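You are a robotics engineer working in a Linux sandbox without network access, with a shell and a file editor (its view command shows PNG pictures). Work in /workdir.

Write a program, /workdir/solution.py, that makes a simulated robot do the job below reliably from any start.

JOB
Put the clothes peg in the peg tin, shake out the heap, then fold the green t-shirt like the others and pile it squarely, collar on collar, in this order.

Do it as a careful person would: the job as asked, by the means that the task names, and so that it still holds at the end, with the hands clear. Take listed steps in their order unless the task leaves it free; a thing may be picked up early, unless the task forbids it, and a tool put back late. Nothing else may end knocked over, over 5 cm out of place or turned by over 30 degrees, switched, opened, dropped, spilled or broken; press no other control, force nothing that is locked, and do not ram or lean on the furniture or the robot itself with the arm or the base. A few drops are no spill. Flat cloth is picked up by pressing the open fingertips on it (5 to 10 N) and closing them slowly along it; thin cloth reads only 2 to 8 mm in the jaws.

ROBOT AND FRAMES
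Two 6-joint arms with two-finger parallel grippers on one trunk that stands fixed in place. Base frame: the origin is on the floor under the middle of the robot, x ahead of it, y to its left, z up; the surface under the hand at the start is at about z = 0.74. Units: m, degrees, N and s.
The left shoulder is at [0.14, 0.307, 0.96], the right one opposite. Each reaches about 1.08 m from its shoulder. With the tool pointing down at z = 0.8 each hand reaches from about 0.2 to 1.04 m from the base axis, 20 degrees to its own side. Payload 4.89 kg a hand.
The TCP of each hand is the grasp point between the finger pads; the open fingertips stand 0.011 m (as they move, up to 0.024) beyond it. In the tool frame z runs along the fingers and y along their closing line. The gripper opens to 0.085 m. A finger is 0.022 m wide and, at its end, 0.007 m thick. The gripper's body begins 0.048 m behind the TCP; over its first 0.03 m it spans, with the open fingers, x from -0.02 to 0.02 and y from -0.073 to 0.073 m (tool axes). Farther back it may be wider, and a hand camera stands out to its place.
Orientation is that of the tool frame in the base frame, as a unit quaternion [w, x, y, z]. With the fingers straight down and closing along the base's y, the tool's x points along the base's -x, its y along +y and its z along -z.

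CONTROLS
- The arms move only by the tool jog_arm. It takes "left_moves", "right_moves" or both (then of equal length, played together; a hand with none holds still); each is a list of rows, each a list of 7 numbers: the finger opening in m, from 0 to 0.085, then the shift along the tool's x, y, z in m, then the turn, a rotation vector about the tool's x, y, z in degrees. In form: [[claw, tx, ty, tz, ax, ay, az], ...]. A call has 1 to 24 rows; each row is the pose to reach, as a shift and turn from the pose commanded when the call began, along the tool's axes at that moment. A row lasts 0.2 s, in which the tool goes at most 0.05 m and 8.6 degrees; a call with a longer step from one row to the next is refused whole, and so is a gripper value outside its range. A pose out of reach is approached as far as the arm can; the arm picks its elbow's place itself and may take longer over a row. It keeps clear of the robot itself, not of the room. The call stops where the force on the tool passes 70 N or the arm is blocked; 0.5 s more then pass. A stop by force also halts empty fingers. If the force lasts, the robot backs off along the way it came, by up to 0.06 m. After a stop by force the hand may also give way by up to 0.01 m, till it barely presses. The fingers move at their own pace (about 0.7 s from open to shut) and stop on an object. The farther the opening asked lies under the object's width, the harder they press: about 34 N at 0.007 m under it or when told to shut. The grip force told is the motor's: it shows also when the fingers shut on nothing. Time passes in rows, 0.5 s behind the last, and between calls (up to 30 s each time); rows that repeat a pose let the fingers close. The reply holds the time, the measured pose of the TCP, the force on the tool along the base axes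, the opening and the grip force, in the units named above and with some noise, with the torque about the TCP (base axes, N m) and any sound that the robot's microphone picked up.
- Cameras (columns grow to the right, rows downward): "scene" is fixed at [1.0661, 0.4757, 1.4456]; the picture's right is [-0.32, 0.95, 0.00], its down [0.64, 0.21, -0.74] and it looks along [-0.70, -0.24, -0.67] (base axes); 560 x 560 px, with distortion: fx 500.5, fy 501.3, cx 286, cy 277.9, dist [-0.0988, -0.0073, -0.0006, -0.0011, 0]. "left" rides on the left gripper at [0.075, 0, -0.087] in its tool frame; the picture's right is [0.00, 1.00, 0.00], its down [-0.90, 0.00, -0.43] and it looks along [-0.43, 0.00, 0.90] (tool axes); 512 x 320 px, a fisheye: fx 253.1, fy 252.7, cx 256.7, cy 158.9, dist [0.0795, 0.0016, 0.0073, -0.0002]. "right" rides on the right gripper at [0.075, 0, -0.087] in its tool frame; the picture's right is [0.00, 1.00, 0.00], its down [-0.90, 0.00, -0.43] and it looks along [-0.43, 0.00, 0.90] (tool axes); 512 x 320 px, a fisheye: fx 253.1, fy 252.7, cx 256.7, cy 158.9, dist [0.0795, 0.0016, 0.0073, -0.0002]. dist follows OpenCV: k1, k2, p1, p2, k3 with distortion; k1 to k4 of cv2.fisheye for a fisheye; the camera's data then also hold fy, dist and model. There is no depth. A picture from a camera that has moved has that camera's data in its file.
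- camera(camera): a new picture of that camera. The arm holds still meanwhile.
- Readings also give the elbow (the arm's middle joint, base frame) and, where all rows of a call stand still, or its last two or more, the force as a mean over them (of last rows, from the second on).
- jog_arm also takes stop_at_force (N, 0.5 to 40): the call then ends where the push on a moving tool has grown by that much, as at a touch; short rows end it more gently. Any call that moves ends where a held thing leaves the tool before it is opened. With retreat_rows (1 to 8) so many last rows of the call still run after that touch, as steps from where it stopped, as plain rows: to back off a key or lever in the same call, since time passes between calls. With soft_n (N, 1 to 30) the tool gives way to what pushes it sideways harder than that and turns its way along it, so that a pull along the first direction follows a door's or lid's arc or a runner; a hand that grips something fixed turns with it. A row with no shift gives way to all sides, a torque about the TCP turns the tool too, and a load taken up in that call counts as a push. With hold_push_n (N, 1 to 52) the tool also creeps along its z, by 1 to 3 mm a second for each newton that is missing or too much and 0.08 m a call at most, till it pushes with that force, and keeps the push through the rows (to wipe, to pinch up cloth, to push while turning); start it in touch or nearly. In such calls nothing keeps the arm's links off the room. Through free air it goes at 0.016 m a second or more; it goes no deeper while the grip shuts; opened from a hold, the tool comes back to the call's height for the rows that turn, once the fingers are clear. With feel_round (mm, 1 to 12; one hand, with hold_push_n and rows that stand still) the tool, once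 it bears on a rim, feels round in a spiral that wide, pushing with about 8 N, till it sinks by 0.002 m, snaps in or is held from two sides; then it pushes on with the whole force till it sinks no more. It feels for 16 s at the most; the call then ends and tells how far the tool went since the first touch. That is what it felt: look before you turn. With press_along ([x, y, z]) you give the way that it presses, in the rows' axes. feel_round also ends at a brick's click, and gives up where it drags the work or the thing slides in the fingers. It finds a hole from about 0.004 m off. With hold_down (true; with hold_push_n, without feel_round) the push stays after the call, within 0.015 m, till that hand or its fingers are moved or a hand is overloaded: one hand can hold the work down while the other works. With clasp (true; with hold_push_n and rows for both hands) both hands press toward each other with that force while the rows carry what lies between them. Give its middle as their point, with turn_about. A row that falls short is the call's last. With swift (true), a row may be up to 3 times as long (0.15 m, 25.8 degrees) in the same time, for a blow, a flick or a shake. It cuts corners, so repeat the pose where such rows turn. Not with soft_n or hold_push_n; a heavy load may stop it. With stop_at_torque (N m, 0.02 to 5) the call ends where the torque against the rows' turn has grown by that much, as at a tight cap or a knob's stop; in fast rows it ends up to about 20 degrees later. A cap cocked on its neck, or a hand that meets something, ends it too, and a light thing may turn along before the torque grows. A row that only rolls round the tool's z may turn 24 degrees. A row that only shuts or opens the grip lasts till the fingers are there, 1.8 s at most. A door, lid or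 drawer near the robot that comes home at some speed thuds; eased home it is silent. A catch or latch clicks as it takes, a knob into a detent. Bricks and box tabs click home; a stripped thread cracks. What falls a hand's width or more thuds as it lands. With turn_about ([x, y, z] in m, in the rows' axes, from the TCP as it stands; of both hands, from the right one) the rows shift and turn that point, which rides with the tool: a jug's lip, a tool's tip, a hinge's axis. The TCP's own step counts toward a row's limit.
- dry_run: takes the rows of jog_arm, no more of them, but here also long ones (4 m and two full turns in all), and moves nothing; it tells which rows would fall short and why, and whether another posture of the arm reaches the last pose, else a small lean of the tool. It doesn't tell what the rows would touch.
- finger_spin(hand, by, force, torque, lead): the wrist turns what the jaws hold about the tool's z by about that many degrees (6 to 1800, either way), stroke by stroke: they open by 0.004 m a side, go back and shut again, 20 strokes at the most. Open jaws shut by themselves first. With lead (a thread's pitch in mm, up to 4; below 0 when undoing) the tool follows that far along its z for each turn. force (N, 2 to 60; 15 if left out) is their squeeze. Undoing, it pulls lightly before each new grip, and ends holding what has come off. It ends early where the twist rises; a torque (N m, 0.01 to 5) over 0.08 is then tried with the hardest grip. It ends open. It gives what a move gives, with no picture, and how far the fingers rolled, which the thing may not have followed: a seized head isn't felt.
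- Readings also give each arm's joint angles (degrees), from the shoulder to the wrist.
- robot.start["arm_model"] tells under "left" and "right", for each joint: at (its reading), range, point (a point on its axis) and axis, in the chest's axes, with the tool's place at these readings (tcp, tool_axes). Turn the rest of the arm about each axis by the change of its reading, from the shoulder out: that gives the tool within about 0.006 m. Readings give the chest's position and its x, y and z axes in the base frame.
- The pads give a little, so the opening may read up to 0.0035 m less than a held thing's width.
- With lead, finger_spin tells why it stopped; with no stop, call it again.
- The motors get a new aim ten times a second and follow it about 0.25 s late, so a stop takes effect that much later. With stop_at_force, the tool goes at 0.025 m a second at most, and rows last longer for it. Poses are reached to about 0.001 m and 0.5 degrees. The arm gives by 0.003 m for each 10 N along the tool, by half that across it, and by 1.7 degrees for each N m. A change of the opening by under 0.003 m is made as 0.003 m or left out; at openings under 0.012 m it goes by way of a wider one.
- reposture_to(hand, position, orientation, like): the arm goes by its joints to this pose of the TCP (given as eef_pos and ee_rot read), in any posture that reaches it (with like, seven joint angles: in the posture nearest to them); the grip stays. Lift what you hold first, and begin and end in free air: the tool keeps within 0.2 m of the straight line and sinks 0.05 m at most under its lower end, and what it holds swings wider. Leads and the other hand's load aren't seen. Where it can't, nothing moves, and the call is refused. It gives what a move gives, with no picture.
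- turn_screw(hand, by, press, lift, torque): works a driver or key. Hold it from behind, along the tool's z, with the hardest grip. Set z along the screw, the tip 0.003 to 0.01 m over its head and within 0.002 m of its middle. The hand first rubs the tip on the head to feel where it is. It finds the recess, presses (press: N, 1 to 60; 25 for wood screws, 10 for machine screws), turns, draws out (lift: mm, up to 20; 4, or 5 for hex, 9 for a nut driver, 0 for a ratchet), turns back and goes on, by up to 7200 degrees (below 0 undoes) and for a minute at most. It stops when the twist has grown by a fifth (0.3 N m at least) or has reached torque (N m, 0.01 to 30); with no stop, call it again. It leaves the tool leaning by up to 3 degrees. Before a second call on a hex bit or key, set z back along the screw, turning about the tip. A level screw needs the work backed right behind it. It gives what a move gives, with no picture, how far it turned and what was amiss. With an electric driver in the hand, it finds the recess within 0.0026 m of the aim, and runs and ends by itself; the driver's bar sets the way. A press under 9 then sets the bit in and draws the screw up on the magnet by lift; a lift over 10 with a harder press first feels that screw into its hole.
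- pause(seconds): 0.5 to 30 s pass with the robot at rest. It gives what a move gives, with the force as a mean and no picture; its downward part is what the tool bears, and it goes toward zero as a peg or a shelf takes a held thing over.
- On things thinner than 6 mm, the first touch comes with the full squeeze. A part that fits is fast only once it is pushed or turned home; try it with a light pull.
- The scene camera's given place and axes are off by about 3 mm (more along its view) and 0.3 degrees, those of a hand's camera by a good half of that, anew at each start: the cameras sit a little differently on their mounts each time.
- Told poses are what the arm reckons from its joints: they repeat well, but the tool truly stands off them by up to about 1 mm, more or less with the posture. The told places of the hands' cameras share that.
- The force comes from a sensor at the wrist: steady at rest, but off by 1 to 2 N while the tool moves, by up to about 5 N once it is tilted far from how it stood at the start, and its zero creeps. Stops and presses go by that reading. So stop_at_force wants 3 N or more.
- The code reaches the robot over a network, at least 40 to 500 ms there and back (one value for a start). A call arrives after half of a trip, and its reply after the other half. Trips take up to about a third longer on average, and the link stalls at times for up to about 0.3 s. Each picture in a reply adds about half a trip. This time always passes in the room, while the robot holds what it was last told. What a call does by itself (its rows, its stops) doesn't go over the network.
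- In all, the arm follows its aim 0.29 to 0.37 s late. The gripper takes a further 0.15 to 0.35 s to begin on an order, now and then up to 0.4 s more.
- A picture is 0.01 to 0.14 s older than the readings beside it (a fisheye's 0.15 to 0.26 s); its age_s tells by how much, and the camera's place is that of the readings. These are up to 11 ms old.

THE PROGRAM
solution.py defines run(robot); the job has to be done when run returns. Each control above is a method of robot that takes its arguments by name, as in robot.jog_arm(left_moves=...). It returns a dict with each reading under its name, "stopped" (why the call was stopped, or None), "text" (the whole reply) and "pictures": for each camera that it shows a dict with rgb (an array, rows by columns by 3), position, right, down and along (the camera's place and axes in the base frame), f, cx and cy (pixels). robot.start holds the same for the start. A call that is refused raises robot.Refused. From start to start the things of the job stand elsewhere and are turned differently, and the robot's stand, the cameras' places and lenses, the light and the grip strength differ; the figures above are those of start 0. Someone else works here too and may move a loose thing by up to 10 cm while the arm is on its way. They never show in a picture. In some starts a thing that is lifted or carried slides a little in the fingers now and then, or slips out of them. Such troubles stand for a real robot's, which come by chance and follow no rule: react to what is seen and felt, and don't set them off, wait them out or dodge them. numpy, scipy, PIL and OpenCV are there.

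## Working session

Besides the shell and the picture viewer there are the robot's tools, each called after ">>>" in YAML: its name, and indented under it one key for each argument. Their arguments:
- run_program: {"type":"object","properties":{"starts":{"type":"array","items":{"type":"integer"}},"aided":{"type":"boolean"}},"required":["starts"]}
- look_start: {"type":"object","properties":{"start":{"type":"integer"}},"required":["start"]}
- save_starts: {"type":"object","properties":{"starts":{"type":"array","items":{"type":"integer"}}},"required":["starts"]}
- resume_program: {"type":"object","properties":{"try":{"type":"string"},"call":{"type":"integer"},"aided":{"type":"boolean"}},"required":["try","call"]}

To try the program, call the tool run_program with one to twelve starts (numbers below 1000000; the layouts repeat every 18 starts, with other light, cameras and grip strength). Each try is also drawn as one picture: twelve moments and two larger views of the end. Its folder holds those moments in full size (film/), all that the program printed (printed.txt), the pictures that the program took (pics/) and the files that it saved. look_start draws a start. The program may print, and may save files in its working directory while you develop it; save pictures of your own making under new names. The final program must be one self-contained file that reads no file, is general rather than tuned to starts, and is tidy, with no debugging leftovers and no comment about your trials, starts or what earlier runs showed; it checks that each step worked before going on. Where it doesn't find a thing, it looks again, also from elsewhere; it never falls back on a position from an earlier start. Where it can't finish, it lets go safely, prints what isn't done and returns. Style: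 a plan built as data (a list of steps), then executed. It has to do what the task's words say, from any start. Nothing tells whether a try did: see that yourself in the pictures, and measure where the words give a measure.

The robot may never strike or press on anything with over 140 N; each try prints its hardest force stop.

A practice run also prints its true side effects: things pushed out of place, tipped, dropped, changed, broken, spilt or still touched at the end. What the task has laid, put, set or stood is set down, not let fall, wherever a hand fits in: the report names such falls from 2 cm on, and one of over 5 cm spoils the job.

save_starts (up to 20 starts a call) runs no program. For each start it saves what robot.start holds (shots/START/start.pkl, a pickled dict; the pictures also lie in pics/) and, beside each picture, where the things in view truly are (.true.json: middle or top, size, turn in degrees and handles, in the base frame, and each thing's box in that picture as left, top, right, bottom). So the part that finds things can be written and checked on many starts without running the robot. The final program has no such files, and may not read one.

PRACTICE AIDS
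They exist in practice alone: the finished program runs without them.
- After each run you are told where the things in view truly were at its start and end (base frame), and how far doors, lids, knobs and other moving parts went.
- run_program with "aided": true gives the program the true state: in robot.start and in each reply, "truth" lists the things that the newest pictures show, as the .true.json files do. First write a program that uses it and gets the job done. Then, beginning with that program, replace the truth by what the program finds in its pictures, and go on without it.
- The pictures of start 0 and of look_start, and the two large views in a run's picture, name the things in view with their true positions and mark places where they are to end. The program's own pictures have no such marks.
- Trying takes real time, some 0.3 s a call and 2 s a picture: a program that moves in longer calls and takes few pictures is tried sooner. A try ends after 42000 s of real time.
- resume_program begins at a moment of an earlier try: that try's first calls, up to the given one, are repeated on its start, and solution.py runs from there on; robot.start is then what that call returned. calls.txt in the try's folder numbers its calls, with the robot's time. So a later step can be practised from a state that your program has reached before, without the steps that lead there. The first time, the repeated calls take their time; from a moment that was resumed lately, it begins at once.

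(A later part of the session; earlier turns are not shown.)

```bash
cd /workdir && wc -l src/* && cat src/a_head.py src/b_arms.py
```

```text
   88 src/a_head.py
  229 src/b_arms.py
  353 src/c_see.py
  728 src/e_job.py
   46 src/z_plan.py
 1444 total
"""Puts the peg in its tin, shakes out the green t-shirt, folds it and lays it on the pile.

The shirt is opened with the help of gravity: hanging from anywhere, its lowest point is a corner, and
from corner to corner the hands work their way to the hem. Each fold is made by pinching the shirt at
both ends of the crease, lifting it and laying it down again; the last one is laid straight on the pile.
Lengths are in metres and angles in degrees.
"""
import re
from collections import namedtuple
from contextlib import suppress
from itertools import chain, product

import cv2
import numpy as np
from scipy import ndimage
from scipy.optimize import least_squares
from scipy.spatial.transform import Rotation

HANDS = ("left", "right")
SIDE = {"left": 1.0, "right": -1.0}
OTHER = {"left": "right", "right": "left"}
OPEN, PEG_GRIP, SHUT = 0.085, 0.006, 0.0
UP = np.array([0.0, 0.0, 1.0])
ROUGH_TABLE_HEIGHT = 0.74
TIN_WIDTH, TIN_HEIGHT = 0.1, 0.04
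SHIRT_LENGTH, SHIRT_WIDTH, SHIRT_DIAGONAL, SHIRT_AREA = 0.68, 0.47, 0.8, 0.35
PRINT_TO_COLLAR = 0.232
INSET = 0.025
SQUARE = np.array([[1, 1], [-1, 1], [-1, -1], [1, -1]]) / 2


class Setback(Exception):
    """A step didn't bring about what it should."""


# ---------------------------------------------------------------- plane geometry

def heading(angle):
    return np.array([np.cos(np.radians(angle)), np.sin(np.radians(angle))])


def bearing(vector):
    return np.degrees(np.arctan2(vector[1], vector[0]))


def wrap(angle, period=360.0):
    return (angle + period / 2) % period - period / 2


def length(vector):
    return np.linalg.norm(vector, axis=-1)


def unit(vector):
    return vector / (length(vector)[..., None] + 1e-12)


class Frame:
    """An origin and a direction in the plane of the table."""

    def __init__(self, origin, angle):
        self.origin = np.array(origin, float)
        self.angle = float(angle)
        self.axes = np.array([heading(angle), heading(angle + 90)])

    def base(self, local):
        return self.origin + np.asarray(local, float) @ self.axes

    def local(self, base):
        return (np.asarray(base, float)[..., :2] - self.origin) @ self.axes.T


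def bounding_box(points):
    """The smallest rectangle round the points: its frame, with x along the long side, and its size."""
    middle, size, angle = cv2.minAreaRect((points * 1000).astype(np.float32))
    return Frame(np.array(middle) / 1000, angle + 90 * (size[1] > size[0])), np.sort(size)[::-1] / 1000


def extreme(points, direction):
    """The middle of the points that lie farthest in a direction."""
    reach = points @ direction
    return points[reach > reach.max() - 0.005].mean(0)


def along_lines(corners, spacing=0.01):
    corners = np.asarray(corners, float)
    return np.vstack([np.linspace(a, b, max(2, int(length(b - a) / spacing) + 1))
                      for a, b in zip(corners, corners[1:])])


# ---------------------------------------------------------------- arms

TIP = 0.024
Goal = namedtuple("Goal", "position rotation opening", defaults=(None, None, None))
Pace = namedtuple("Pace", "step turn")
GENTLE, STEADY, BRISK, FLING = Pace(0.025, 8), Pace(0.045, 8), Pace(0.09, 20), Pace(0.146, 25)


def pointing_down(yaw=0.0, pitch=0.0, roll=0.0):
    """At yaw 0 the fingers close along y; pitch swings them ahead and roll to the left."""
    return Rotation.from_euler("yxz", [-pitch, roll, yaw], degrees=True) * Rotation.from_quat([0, 1, 0, 0])


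class Reach:
    """What one arm can reach, and how far its tool has to lean for that."""

    SIDE_OFFSET, WRIST_LINK, TOOL_LENGTH = 0.134, 0.1, 0.242 + TIP
    SPAN = (0.22, 0.802)
    LEANS = np.radians(np.arange(-40.0, 100.1, 1.0))

    def __init__(self, start, hand):
        self.side = SIDE[hand]
        self.shoulder = np.add(start["chest position"], start["arm_model"][hand]["point"][0])

    def azimuth(self, points):
        """The direction of the arm's plane, in radians, with the wrist over these points."""
        offset = np.asarray(points)[..., :2] - self.shoulder[:2]
        return (np.arctan2(offset[..., 1], offset[..., 0])
                + self.side * np.arcsin(np.minimum(1, self.SIDE_OFFSET / length(offset))))

    def yaw(self, goal):
        """The tool's yaw, counted so that the wrist never passes its stop between two such yaws."""
        middle = np.degrees(self.azimuth(goal.position))
        return middle + wrap(bearing(goal.rotation.apply([0, 1, 0])) - 90 - middle)

    def across(self, points):
        angle = self.azimuth(points)
        return np.stack([-np.sin(angle), np.cos(angle), np.zeros_like(angle)], -1)

    def lean(self, points, rotations, table):
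        """The rotations, leant as little as the arm needs, and how far each point stays out of reach."""
        axis = -self.across(points)[:, None]
        wished = rotations.apply(UP).reshape(-1, 1, 3)
        cos, sin = np.cos(self.LEANS)[:, None], np.sin(self.LEANS)[:, None]
        tool = wished * cos + np.cross(axis, wished) * sin + axis * (axis * wished).sum(-1)[..., None] * (1 - cos)
        wrist = points[:, None] - self.TOOL_LENGTH * tool
        across = self.across(wrist)
        forearm_end = wrist - self.WRIST_LINK * unit(np.cross(tool, across))
        arm = forearm_end - self.shoulder
        span = length(arm - across * (arm * across).sum(-1)[..., None])
        miss = np.maximum(0, np.maximum(span - self.SPAN[1], self.SPAN[0] - span))
        miss += 5 * np.maximum(0, table + 0.19 - forearm_end[..., 2])
        best = np.argmin(miss + 0.01 * np.abs(self.LEANS), axis=1)
        leant = Rotation.from_rotvec(axis[:, 0] * self.LEANS[best, None]) * rotations
        return leant, miss[np.arange(len(best)), best]


class Arms:
    """Moves both hands through goals in the base frame. A hand's position is the tip of its shut fingers."""

    def __init__(self, robot):
        self.robot = robot
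        self.table = ROUGH_TABLE_HEIGHT
        self.reach = {hand: Reach(robot.start, hand) for hand in HANDS}
        self.read(robot.start)
        self.wished = dict(self.rotation)
        self.opening = {hand: min(OPEN, self.gap(hand)) for hand in HANDS}

    def read(self, reply):
        self.reply = reply
        self.rotation = {hand: Rotation.from_quat(np.roll(reply[hand + "_ee_rot"], -1)) for hand in HANDS}
        self.tcp = {hand: np.array(reply[hand + "_eef_pos"], float) for hand in HANDS}
        self.position = {hand: self.tcp[hand] + self.rotation[hand].apply(TIP * UP) for hand in HANDS}

    def gap(self, hand):
        return self.reply[hand + "_finger_gap"]

    def force(self, hand):
        return np.array(self.reply.get(hand + "_mean force", self.reply[hand + "_ft_force"]), float)

    def holds(self, hand):
        return self.opening[hand] == SHUT and 0.0006 < self.gap(hand) < 0.03

    def shortfall(self, hand, points):
        return self.reach[hand].lean(np.reshape(points, (-1, 3)), pointing_down(), self.table)[1]

    def must_lean(self, hand, goal):
        leant = self.reach[hand].lean(goal.position[None], goal.rotation, self.table)[0]
        return (leant * goal.rotation.inv()).magnitude()[0] > 0.01

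    def upright_margin(self, hand, places):
        """How much farther out than these places the hand could still stand upright on the table."""
        return 0.91 - length(places[..., :2] - self.reach[hand].shoulder[:2])

    def elbow_room(self, left, right):
        """How far the nearer hand stays from the arm that reaches past it."""
        return np.max([((left - right)[..., :2] * self.reach[hand].across(place)[..., :2]).sum(-1)
                       for hand, place in zip(HANDS, (left, right))], axis=0)

    def easy_yaw(self, hand, point, yaw, period=180.0, coming_turn=0.0):
        """Of the yaws that come to the same for the fingers, one that leaves the wrist room for a coming turn
        and rather has the camera away from the other hand."""
        outward = np.clip(65 - abs(coming_turn) / 2, 0, 25) * SIDE[hand]
        middle = np.degrees(self.reach[hand].azimuth(point)) - outward - coming_turn / 2
        return middle + wrap(yaw - middle, period)

    def leg_rows(self, starts, goals, pace, least):
        """Rows along one straight leg, spaced so that no hand goes or turns faster than the pace."""
        def poses(hand, parts):
            start, goal, reach = starts[hand], goals[hand], self.reach[hand]
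            points = start.position + parts[:, None] * (goal.position - start.position)
            spin = np.radians(reach.yaw(goal) - reach.yaw(start)) * UP
            tilt = ((Rotation.from_rotvec(spin) * start.rotation).inv() * goal.rotation).as_rotvec()
            spins, tilts = (Rotation.from_rotvec(parts[:, None] * turn) for turn in (spin, tilt))
            turns = reach.lean(points, spins * start.rotation * tilts, self.table)[0]
            return points - turns.apply(TIP * UP), turns

        fine = np.linspace(0, 1, 21)
        effort = np.full(len(fine) - 1, least / (len(fine) - 1))
        for hand in starts:
            points, turns = poses(hand, fine)
            effort = np.max([effort, length(np.diff(points, axis=0)) / pace.step,
                             np.degrees((turns[:-1].inv() * turns[1:]).magnitude()) / pace.turn], axis=0)
        effort = np.r_[0, np.cumsum(effort)]
        parts = np.interp(np.linspace(0, effort[-1], int(np.ceil(effort[-1] - 1e-6)) + 1)[1:], effort, fine)
        return {hand: list(zip(*poses(hand, parts), np.interp(parts, [0, 1], [starts[hand].opening,
                                                                             goals[hand].opening])))
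                for hand in starts}

    def tracks(self, legs, pace):
        """The rows of each hand that the legs move, and the goals at which they end."""
        now = {hand: Goal(self.position[hand], self.wished[hand], self.opening[hand])
               for hand in HANDS if any(hand in leg for leg in legs)}
        tracks = {hand: [] for hand in now}
        for leg in legs:
            goals = {hand: Goal(*(old if new is None else new for old, new in zip(now[hand], leg.get(hand, Goal()))))
                     for hand in now}
            for hand, rows in self.leg_rows(now, goals, leg.get("pace", pace), leg.get("rows", 1)).items():
                tracks[hand] += rows
            now = goals
        return tracks, now

    def can_move(self, *legs):
        tracks = self.tracks(legs, FLING)[0]
        reply = self.robot.dry_run(**{hand + "_moves": self.jog_rows(hand, rows[:24], True)
                                      for hand, rows in tracks.items()})
        return "fall short" not in reply["text"]

    def move(self, *legs, pace=BRISK, **options):
        """Each leg maps hands to goals; it may also give its own "pace" and its least number of "rows".
        Tells whether a force that was asked for has stopped the move."""
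        tracks, goals = self.tracks(legs, pace)
        if any(leg.get("pace", pace).step > STEADY.step for leg in legs):
            options["swift"] = True
        while any(tracks.values()):
            moves = {hand + "_moves": self.jog_rows(hand, rows[:24], "swift" in options)
                     for hand, rows in tracks.items()}
            self.read(self.robot.jog_arm(**moves, **options))
            fell_short = re.search(r"as far as the arm can: row (\d+)", self.reply["text"])
            done = max(1, int(fell_short[1])) if fell_short else 24
            self.opening.update({hand: rows[:done][-1][2] for hand, rows in tracks.items()})
            tracks = {hand: rows[done:] for hand, rows in tracks.items() if not self.reply["stopped"]}
        if "stop_at_force" in options:
            return bool(self.reply["stopped"])
        miss = max(length(goal.position - self.position[hand]) for hand, goal in goals.items())
        if self.reply["stopped"] or miss > 0.1:
            self.wished.update({hand: self.rotation[hand] for hand in goals})
            raise Setback("a move was cut short: " + (self.reply["stopped"] or "the arm can't get there"))
        self.wished.update({hand: goal.rotation for hand, goal in goals.items()})
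        return False

    def jog_rows(self, hand, poses, swift):
        """Poses of the TCP as rows of jog_arm, held within its limits for one row."""
        longest, widest = (0.149, np.radians(25.5)) if swift else (0.0495, np.radians(8.5))
        position, rotation = self.tcp[hand], self.rotation[hand]
        back = rotation.inv()
        rows = []
        for point, turn, opening in poses:
            shift, swing = point - position, (rotation.inv() * turn).as_rotvec()
            position = position + shift * min(1, longest / (length(shift) + 1e-12))
            rotation = rotation * Rotation.from_rotvec(swing * min(1, widest / (length(swing) + 1e-12)))
            rows.append([float(opening)] + back.apply(position - self.tcp[hand]).tolist()
                        + (back * rotation).as_rotvec(degrees=True).tolist())
        return rows

    def shifted(self, hands, shift, opening=None):
        return {hand: Goal(self.position[hand] + shift, None, opening) for hand in hands}

    def touch_down(self, hand, depth):
        """Lowers a hand till it touches; gives the height of what it touches."""
        if not self.move(self.shifted([hand], -depth * UP), pace=Pace(0.003, 8), stop_at_force=4):
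            raise Setback("the hand found nothing to touch")
        return self.position[hand][2] + drawn_back(self.gap(hand))


def drawn_back(opening):
    """How far the fingertips draw back toward the wrist as they open."""
    return np.interp(opening, [0.02, 0.04, 0.06, 0.075, OPEN], [0, 0.0015, 0.005, 0.009, 0.013])


class Hold:
    """Both hands with the shirt between them. They keep their grips on it wherever they carry it."""

    def __init__(self, arms, angle=None):
        line = (arms.position["left"] - arms.position["right"])[:2]
        back = Rotation.from_euler("z", 90 - bearing(line) if angle is None else -angle, degrees=True)
        self.arms, self.width, self.pitch = arms, length(line), 0.0
        self.grips = {hand: back * arms.wished[hand] for hand in HANDS}

    def at(self, frame, x, height, slack=0.0, opening=None, **timing):
        """The leg that brings the hands to both sides of a frame's x axis, at a height over the table."""
        turn = Rotation.from_euler("yz", [-self.pitch, frame.angle], degrees=True)
        return {hand: Goal(np.r_[frame.base([x, SIDE[hand] * (self.width - slack) / 2]), self.arms.table + height],
                           turn * self.grips[hand], opening) for hand in HANDS} | timing

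    def release(self, frame, x, height, sweep):
        """The legs that open both hands and lift them off, brushing the pinched edge over by the sweep along x."""
        return [self.at(frame, x, height, opening=0.035), {"rows": 3}, self.at(frame, x + sweep, height + 0.01),
                self.at(frame, x + sweep, height + 0.05), self.at(frame, x, height + 0.13, pace=STEADY)]

    def farthest(self, frame, x, height):
        """As much of the way to x as both arms can go."""
        while any(self.arms.shortfall(hand, goal.position)[0] for hand, goal in self.at(frame, x, height).items()):
            if frame.base([x, 0])[0] < 0.5:
                break
            x -= 0.01
        return x
```

```bash
cd /workdir && cat src/c_see.py
```

```text
# ---------------------------------------------------------------- pictures

OPEN_FINGERS = [np.array(outline) for outline in (
    [[0, 300], [48, 250], [105, 246], [148, 190], [175, 192], [177, 235], [160, 305], [352, 305], [335, 235],
     [338, 190], [364, 189], [410, 245], [465, 247], [511, 300], [511, 319], [0, 319]],)]
FINGERS_FIRST_ROW = 160


def grown(mask, pixels):
    disc = cv2.getStructuringElement(cv2.MORPH_ELLIPSE, (2 * pixels + 1,) * 2)
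    return cv2.dilate(mask.astype(np.uint8), disc) > 0


def shrunk(mask, pixels):
    return ~grown(~mask, pixels)


def patches(mask, least=1):
    """The connected parts of a mask, the largest first."""
    _, labels, stats, _ = cv2.connectedComponentsWithStats(mask.astype(np.uint8))
    areas = stats[1:, cv2.CC_STAT_AREA]
    return [labels == index + 1 for index in np.argsort(-areas)[:20] if areas[index] >= least]


class View:
    """A picture with its camera. Colours are told apart by the ratios green : red and blue : green."""

    def __init__(self, picture, fingers_open=True, tints=None):
        self.tints = tints
        self.rgb = np.asarray(picture["rgb"], np.float32)
        self.eye = np.array(picture["position"], float)
        self.axes = np.array([picture["right"], picture["down"], picture["along"]], float)
        self.focal = np.array([picture["f"], picture.get("fy", picture["f"])])
        self.middle = np.array([picture["cx"], picture["cy"]])
        self.dist = np.array(picture.get("dist", np.zeros(5)), float)
        self.fisheye = picture.get("model") == "fisheye"
        red, green, blue = np.moveaxis(np.log(cv2.GaussianBlur(self.rgb, (0, 0), 0.8) + 6), -1, 0)
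        self.greenness, self.blueness, self.lightness = green - red, blue - green, red
        self.redness = self.blueness / 3 - self.greenness
        self.clear = np.ones(red.shape, np.float32)
        if self.fisheye and fingers_open:
            cv2.fillPoly(self.clear, OPEN_FINGERS, 0)
        elif self.fisheye:
            self.clear[FINGERS_FIRST_ROW:] = 0

    def project(self, points):
        """The pixels of points in the base frame; far outside where the lens doesn't see them."""
        x, y, z = np.moveaxis(((points - self.eye) @ self.axes.T).astype(np.float32), -1, 0)
        k = self.dist.tolist()
        if self.fisheye:
            radius = np.hypot(x, y) + 1e-9
            angle = np.arctan2(radius, z)
            s = angle * angle
            scale = angle * (1 + s * (k[0] + s * (k[1] + s * (k[2] + s * k[3])))) / radius
            x, y, seen = x * scale, y * scale, angle < 1.3
        else:
            x, y = x / np.maximum(z, 1e-2), y / np.maximum(z, 1e-2)
            s = x * x + y * y
            scale = 1 + s * (k[0] + s * (k[1] + s * k[4]))
            x, y, seen = (x * scale + 2 * k[2] * x * y + k[3] * (s + 2 * x * x),
                          y * scale + k[2] * (s + 2 * y * y) + 2 * k[3] * x * y, s < 1.2)
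        return np.where(seen[..., None], np.stack([x, y], -1) * self.focal + self.middle, -99).astype(np.float32)

    def shirt(self):
        """The pixels of green cloth."""
        share = (self.greenness - self.tints.table_greenness) / (self.tints.greenness - self.tints.table_greenness)
        not_blue = self.blueness < self.tints.blueness + 0.21
        core = grown(shrunk((share > 0.6) & not_blue, 1), 1)
        return core | (grown(core, 1) & not_blue & (share > 0.4))

    def pile(self):
        """The pixels of blue things."""
        cool = self.greenness + self.blueness
        sure = shrunk((self.blueness > self.tints.blueness + 0.26)
                      & (cool > self.tints.greenness + self.tints.blueness + 0.08), 2)
        if sure.sum() < 50:
            return sure
        blueness, coolness = np.median(self.blueness[sure]), np.median(cool[sure])
        core = grown(shrunk((self.blueness > blueness - 0.15) & (cool > coolness - 0.25), 1), 1)
        return core | (grown(core, 1) & (cool > coolness - 0.5) & (self.blueness > blueness - 0.35))


class Chart:
    """Pictures laid flat on a level plane, in cells of equal size."""

    def __init__(self, views, height, middle, half_size, cell=0.0025):
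        self.views, self.cell = views, cell
        self.corner = np.asarray(middle, float) - half_size
        rows, columns = (np.arange(int(2 * half / cell)) * cell for half in np.broadcast_to(half_size, 2))
        self.grid = self.corner + np.stack(np.meshgrid(rows, columns, indexing="ij"), -1)
        points = np.dstack([self.grid, np.full(self.grid.shape[:2], height)])
        self.pixels = [view.project(points) for view in views]
        self.seen_by = self.layers(lambda view: view.clear) > 0.99
        self.seen = self.seen_by.any(0)
        distances = np.array([length(self.grid - view.eye[:2]) for view in views])
        self.nearest = np.argmin(distances + 10 * ~self.seen_by, axis=0)

    def layers(self, quantity):
        return np.array([cv2.remap(quantity(view).astype(np.float32), pixels, None, cv2.INTER_LINEAR)
                         for view, pixels in zip(self.views, self.pixels)])

    def of(self, quantity):
        """A quantity in each cell, taken from the camera that is most nearly over it."""
        return np.take_along_axis(self.layers(quantity), self.nearest[None], 0)[0] * self.seen

    def of_colours(self):
        """The logarithms of red, green and blue in each cell."""
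        return np.log(np.dstack([self.of(lambda view: view.rgb[..., k]) for k in range(3)]) + 20)

    def mean_over(self, cells, offsets):
        """For each cell, the mean of the cells that lie at these offsets from it."""
        steps = np.round(offsets / self.cell).astype(int)
        radius = np.abs(steps).max()
        kernel = np.zeros((2 * radius + 1,) * 2, np.float32)
        kernel[tuple((steps + radius).T)] = 1
        return cv2.filter2D(np.asarray(cells, np.float32), -1, kernel / kernel.sum(), borderType=cv2.BORDER_CONSTANT)

    def at(self, cells, points):
        index = np.moveaxis((np.asarray(points) - self.corner) / self.cell, -1, 0)
        return ndimage.map_coordinates(np.asarray(cells, np.float32), index, order=1, mode="nearest")

    def cells(self, distance):
        return max(1, int(round(distance / self.cell)))

    def area(self, mask):
        return mask.sum() * self.cell ** 2

    def against_surroundings(self, quantity):
        """For each picture, a quantity less its median over the neighbourhood; NaN where it isn't seen."""
        result = []
        for layer, seen in zip(self.layers(quantity), self.seen_by):
            if seen.any():
                stride = self.cells(0.015)
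                coarse = ndimage.median_filter(np.where(seen, layer, np.median(layer[seen]))[::stride, ::stride], 15)
                layer = layer - cv2.resize(coarse, layer.shape[::-1])
            result.append(np.where(seen, layer, np.nan))
        return np.array(result)

    def agreed(self, masks):
        """Where all pictures that see a place find the same, as they do only at about the plane's height."""
        near = [grown(mask, self.cells(0.012)) | ~seen for mask, seen in zip(masks, self.seen_by)]
        return np.all(near, axis=0) & np.take_along_axis(masks, self.nearest[None], 0)[0]

    def is_whole(self, mask):
        inside = np.zeros_like(mask)
        inside[1:-1, 1:-1] = self.seen[1:-1, 1:-1]
        return not (grown(mask, 2) & ~inside).any()


Tints = namedtuple("Tints", "greenness blueness table_greenness")


def find_heap(chart):
    """The greenest spot of a chart, and the colours that the shirt and the table have in its camera."""
    greenness, blueness = chart.of(lambda view: view.greenness), chart.of(lambda view: view.blueness)
    green = np.where(chart.seen, np.minimum(greenness, 0.35) - 1.5 * np.maximum(0, blueness + 0.06), -0.3)
    place = chart.grid.reshape(-1, 2)[cv2.blur(green, (chart.cells(0.13),) * 2).argmax()]
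    distance = np.where(chart.seen, length(chart.grid - place), np.inf)
    heap, around = distance < 0.05, np.abs(distance - 0.18) < 0.04
    if not heap.any() or not around.any() or np.median(greenness[heap]) < np.median(greenness[around]) + 0.17:
        return None, None
    return place, Tints(np.median(greenness[heap]), np.median(blueness[heap]), np.median(greenness[around]))


def find_peg(chart):
    """A slim red thing with nothing but table round it; its frame has x along it."""
    redness = chart.against_surroundings(lambda view: view.redness)
    strength = np.nan_to_num(np.take_along_axis(redness, chart.nearest[None], 0)[0])
    red = chart.agreed(redness > 0.09)
    found = []
    for patch in patches(grown(red, chart.cells(0.009))):
        peak = np.percentile(strength[patch & red], 90)
        frame, size = bounding_box(chart.grid[patch & (strength > 0.35 * peak)])
        rim = grown(patch, chart.cells(0.008)) & ~patch
        if 0.04 < size[0] < 0.095 and size[1] < 0.03 and chart.is_whole(patch):
            found.append((peak - 2 * np.abs(strength[rim]).mean() - 4 * abs(size[0] - 0.072), frame))
    score, frame = max(found, key=lambda entry: entry[0], default=(0, None))
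    return frame if score > 0.03 else None


def find_tin(chart):
    """A yellow thing with a square rim and plain table round it."""
    colours = chart.of_colours()
    slopes = np.stack([ndimage.gaussian_filter(colours, [0.003 / chart.cell] * 2 + [0], order) / chart.cell
                       for order in ([1, 0, 0], [0, 1, 0])], -1) * shrunk(chart.seen, 3)[..., None, None]
    square = SQUARE[[0, 1, 2, 3, 0]] * TIN_WIDTH
    busy = np.tanh(length(length(slopes)) / 20)
    yellow = chart.of(lambda view: (view.blueness < -0.33) & (view.greenness < 0.06))
    best = (0.2, None)
    for angle in range(0, 90, 5):
        frame = Frame([0, 0], angle)
        strengths = np.tanh(np.linalg.norm(slopes @ frame.axes.T.astype(np.float32), axis=2) / 20)
        lengthwise = strengths[..., 1] - strengths[..., 0]
        sides = [chart.mean_over(lengthwise * (-1) ** k, frame.base(np.linspace(*square[k:k + 2], 21)[3:-3]))
                 for k in range(4)]
        score = (np.min(sides, 0) + np.mean(sides, 0) - 1.5 * chart.mean_over(busy, along_lines(frame.base(1.7 * square)))
                 - (chart.mean_over(yellow, along_lines(frame.base(0.9 * square))) < 0.5))
        if score.max() > best[0]:
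            best = (score.max(), Frame(chart.grid.reshape(-1, 2)[score.argmax()], angle))
    DBG('tin score', best[0])  #dbg
    return best[1]


def lies_in_tin(chart, tin):
    """Whether something as large as the peg, and much redder than the tin, lies within the rim and not across it."""
    inside = np.abs(tin.local(chart.grid)).max(-1) < 0.43 * TIN_WIDTH
    redness = chart.of(lambda view: view.redness)
    for red in patches(inside & (redness > np.median(redness[inside]) + 0.3), 0.0004 / chart.cell ** 2):
        peg, size = bounding_box(chart.grid[red])
        ends = peg.base([[size[0] / 2, 0], [-size[0] / 2, 0]])
        DBG('red in tin', chart.area(red) * 1e4, np.abs(tin.local(ends)).max(-1))  #dbg
        return np.abs(tin.local(ends)).max(-1).min() < 0.4 * TIN_WIDTH
    return False


Pile = namedtuple("Pile", "frame length width")


def find_pile(chart):
    """The top shirt of the pile; its frame lies in its middle, with x toward the collar."""
    for patch in patches(chart.of(View.pile) > 0.5, 0.05 / chart.cell ** 2):
        points = chart.grid[patch]
        frame, size = bounding_box(points)
        if chart.area(patch) < 0.85 * size.prod() or not 1.15 < size[0] / size[1] < 1.6 or not chart.is_whole(patch):
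            continue
        x, y = frame.local(points).T
        flanks = np.abs(np.abs(y) / size[1] - 0.45) < 0.02
        if np.ptp(x[flanks]) / 2 + x[flanks].min() > 0:
            frame, x, y = Frame(frame.origin, frame.angle + 180), -x, -y
        stations = np.linspace(-0.4, 0.3, 15) * size[0]
        edges = np.array([[f(y[np.abs(x - station) < 0.005]) for f in (np.min, np.max)] for station in stations])
        slope, offset = np.polyfit(stations, edges.mean(1), 1)
        frame = Frame(frame.base([0, offset]), frame.angle + np.degrees(slope))
        x = frame.local(points)[:, 0]
        return Pile(Frame(frame.base([(x.min() + x.max()) / 2, 0]), frame.angle), np.ptp(x), np.median(np.diff(edges)))
    return None


def find_table_edge(chart, things):
    """The table's near edge: the sharpest straight change of colour between the robot and the things."""
    colours = [chart.of(lambda view: view.greenness), chart.of(lambda view: view.blueness)]
    depths, best = np.arange(-0.16, -0.008, 0.004), (-1, None)
    for angle in np.arange(-25, 25.1, 1.0):
        local = Frame([0, 0], angle).local(things)
        frame = Frame(local[:, 0].min() * heading(angle), angle)
        line = np.stack(np.meshgrid(depths, np.linspace(local[:, 1].min(), local[:, 1].max(), 40), indexing="ij"), -1)
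        inner, outer = frame.base(line + [0.007, 0]), frame.base(line - [0.007, 0])
        seen = (chart.at(chart.seen, inner) > 0.99) & (chart.at(chart.seen, outer) > 0.99)
        steps = [np.clip(chart.at(colour, inner) - chart.at(colour, outer), -0.12, 0.12) * seen for colour in colours]
        score = np.hypot(*np.mean(steps, axis=2))
        if score.max() > best[0]:
            best = (score.max(), Frame(frame.base([depths[score.argmax()], 0]), angle))
    return best[1]


class Outline:
    """The green shirt as it is seen from above."""

    def __init__(self, chart):
        self.chart = chart
        self.green = chart.of(View.shirt) > 0.5
        parts = patches(shrunk(grown(self.green, 2), 2), 0.001 / chart.cell ** 2)
        if not parts:
            raise Setback("the green t-shirt isn't in view")
        self.mask = ndimage.binary_fill_holes(parts[0])
        self.points = chart.grid[self.mask]
        self.middle = self.points.mean(0)
        self.area = chart.area(self.mask)
        inside, outside = (cv2.distanceTransform(mask.astype(np.uint8), cv2.DIST_L2, 5)
                           for mask in (self.mask, ~self.mask))
        self.depths = cv2.GaussianBlur(inside - outside, (0, 0), 1) * chart.cell

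    def depth(self, points):
        """How far points lie inside the outline; negative outside."""
        return self.chart.at(self.depths, points)

    def tip(self, angle, leeway):
        """Where to pinch the corner that sticks out most sharply toward an angle, and the way that it points."""
        ends = np.array([extreme(self.points, heading(angle + turn)) for turn in np.linspace(-leeway, leeway, 11)])
        reach = ends @ heading(angle)
        ends = ends[reach > reach.max() - 0.05]
        end = ends[np.minimum(length(ends[:, None] - ends), 0.05).sum(1).argmin()]
        outward = unit(end - self.points[length(self.points - end) < 0.06].mean(0))
        return Frame(end - INSET * outward, bearing(outward))

    def corners(self, angle, depth=0.2):
        """The left and the right corner of the end that lies toward an angle."""
        reach = self.points @ heading(angle)
        return [extreme(self.points[reach > reach.max() - depth], heading(angle + turn)) for turn in (45, -45)]

    def is_square_end(self, left, right):
        """Whether the outline runs straight between two corners and turns off squarely at both."""
        side = 0.08 * heading(bearing(left - right) + 90)
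        astray = np.abs(self.depth(along_lines([left + side, left, right, right + side]))).max()
        DBG('hem?', length(left - right), astray)  #dbg
        return astray < 0.05

    def chest_print(self):
        """The light, thin strokes of the print on the shirt's front, as points; None if they don't show."""
        lightness = self.chart.of(lambda view: view.lightness)
        inner = self.depths > 0.012
        disc = cv2.getStructuringElement(cv2.MORPH_ELLIPSE, (self.chart.cells(0.05),) * 2)
        background = np.maximum(cv2.morphologyEx(lightness, cv2.MORPH_OPEN, disc), np.median(lightness[inner]))
        strokes = inner & (lightness > background + 0.45)
        for patch in patches(grown(strokes, self.chart.cells(0.018))):
            if self.chart.area(strokes & patch) > 0.0008:
                return self.chart.grid[strokes & patch]
        return None

    def cuts(self, frame, axis, stations):
        """Where lines across one axis of a frame enter and leave the outline; NaN where they miss it."""
        local = frame.local(self.points)
        cuts = [local[np.abs(local[:, axis] - station) < 0.004, 1 - axis] for station in stations]
        return np.array([[cut.min(), cut.max()] if len(cut) else [np.nan] * 2 for cut in cuts])


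Body = namedtuple("Body", "frame width reach is_square front_up")


def find_body(outline, angle):
    """The shirt's body: a straight hem, lying against an angle, between two parallel sides.
    The frame stands in the middle of the hem, with x along the body; reach is the way to the collar."""
    right, left = outline.corners(angle + 180)
    frame = Frame((left + right) / 2, bearing(left - right) - 90)
    stations = np.linspace(0.1, 0.45, 12) * SHIRT_LENGTH
    sides = outline.cuts(frame, 0, stations)
    if np.isnan(sides).any():
        return None
    slope, offset = np.polyfit(stations, sides.mean(1), 1)
    frame = Frame(frame.base([0, offset]), frame.angle + np.degrees(np.arctan(slope)))
    sides = outline.cuts(frame, 0, stations)
    width = np.median(np.diff(sides))
    stations = np.linspace(-0.4, 0.4, 61) * width
    hem, top = outline.cuts(frame, 1, stations).T
    if np.isnan(hem).any() or not 0.6 < width / SHIRT_WIDTH < 1.12:
        return None
    skew, start = np.polyfit(stations, hem, 1)
    frame = Frame(frame.base([start, 0]), frame.angle)
    roughness = max(np.ptp(sides, axis=0).max(), np.ptp(hem - skew * stations))
    is_square = 0.9 < width / SHIRT_WIDTH < 1.08 and roughness < 0.04 and abs(skew) < 0.12
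    reach = np.mean([top[np.abs(stations - side * 0.085) < 0.045].max() for side in SIDE.values()]) - start
    strokes = outline.chest_print()
    DBG('body', width, skew, roughness, reach)  #dbg
    if strokes is not None:
        chest, size = bounding_box(strokes)
        x, y = frame.local(chest.origin)
        DBG('print', x, y, size, reach - x, wrap(chest.angle - 90 - frame.angle, 180))  #dbg
        is_square = is_square and abs(y) < 0.025 and 0.08 < size[1] < 0.115
        collar_shows = start + reach > np.interp([-0.14, 0.14], stations, top).mean() + 0.018
        reach = reach if collar_shows else x + PRINT_TO_COLLAR
    return Body(frame, width, reach, is_square, strokes is not None)
```

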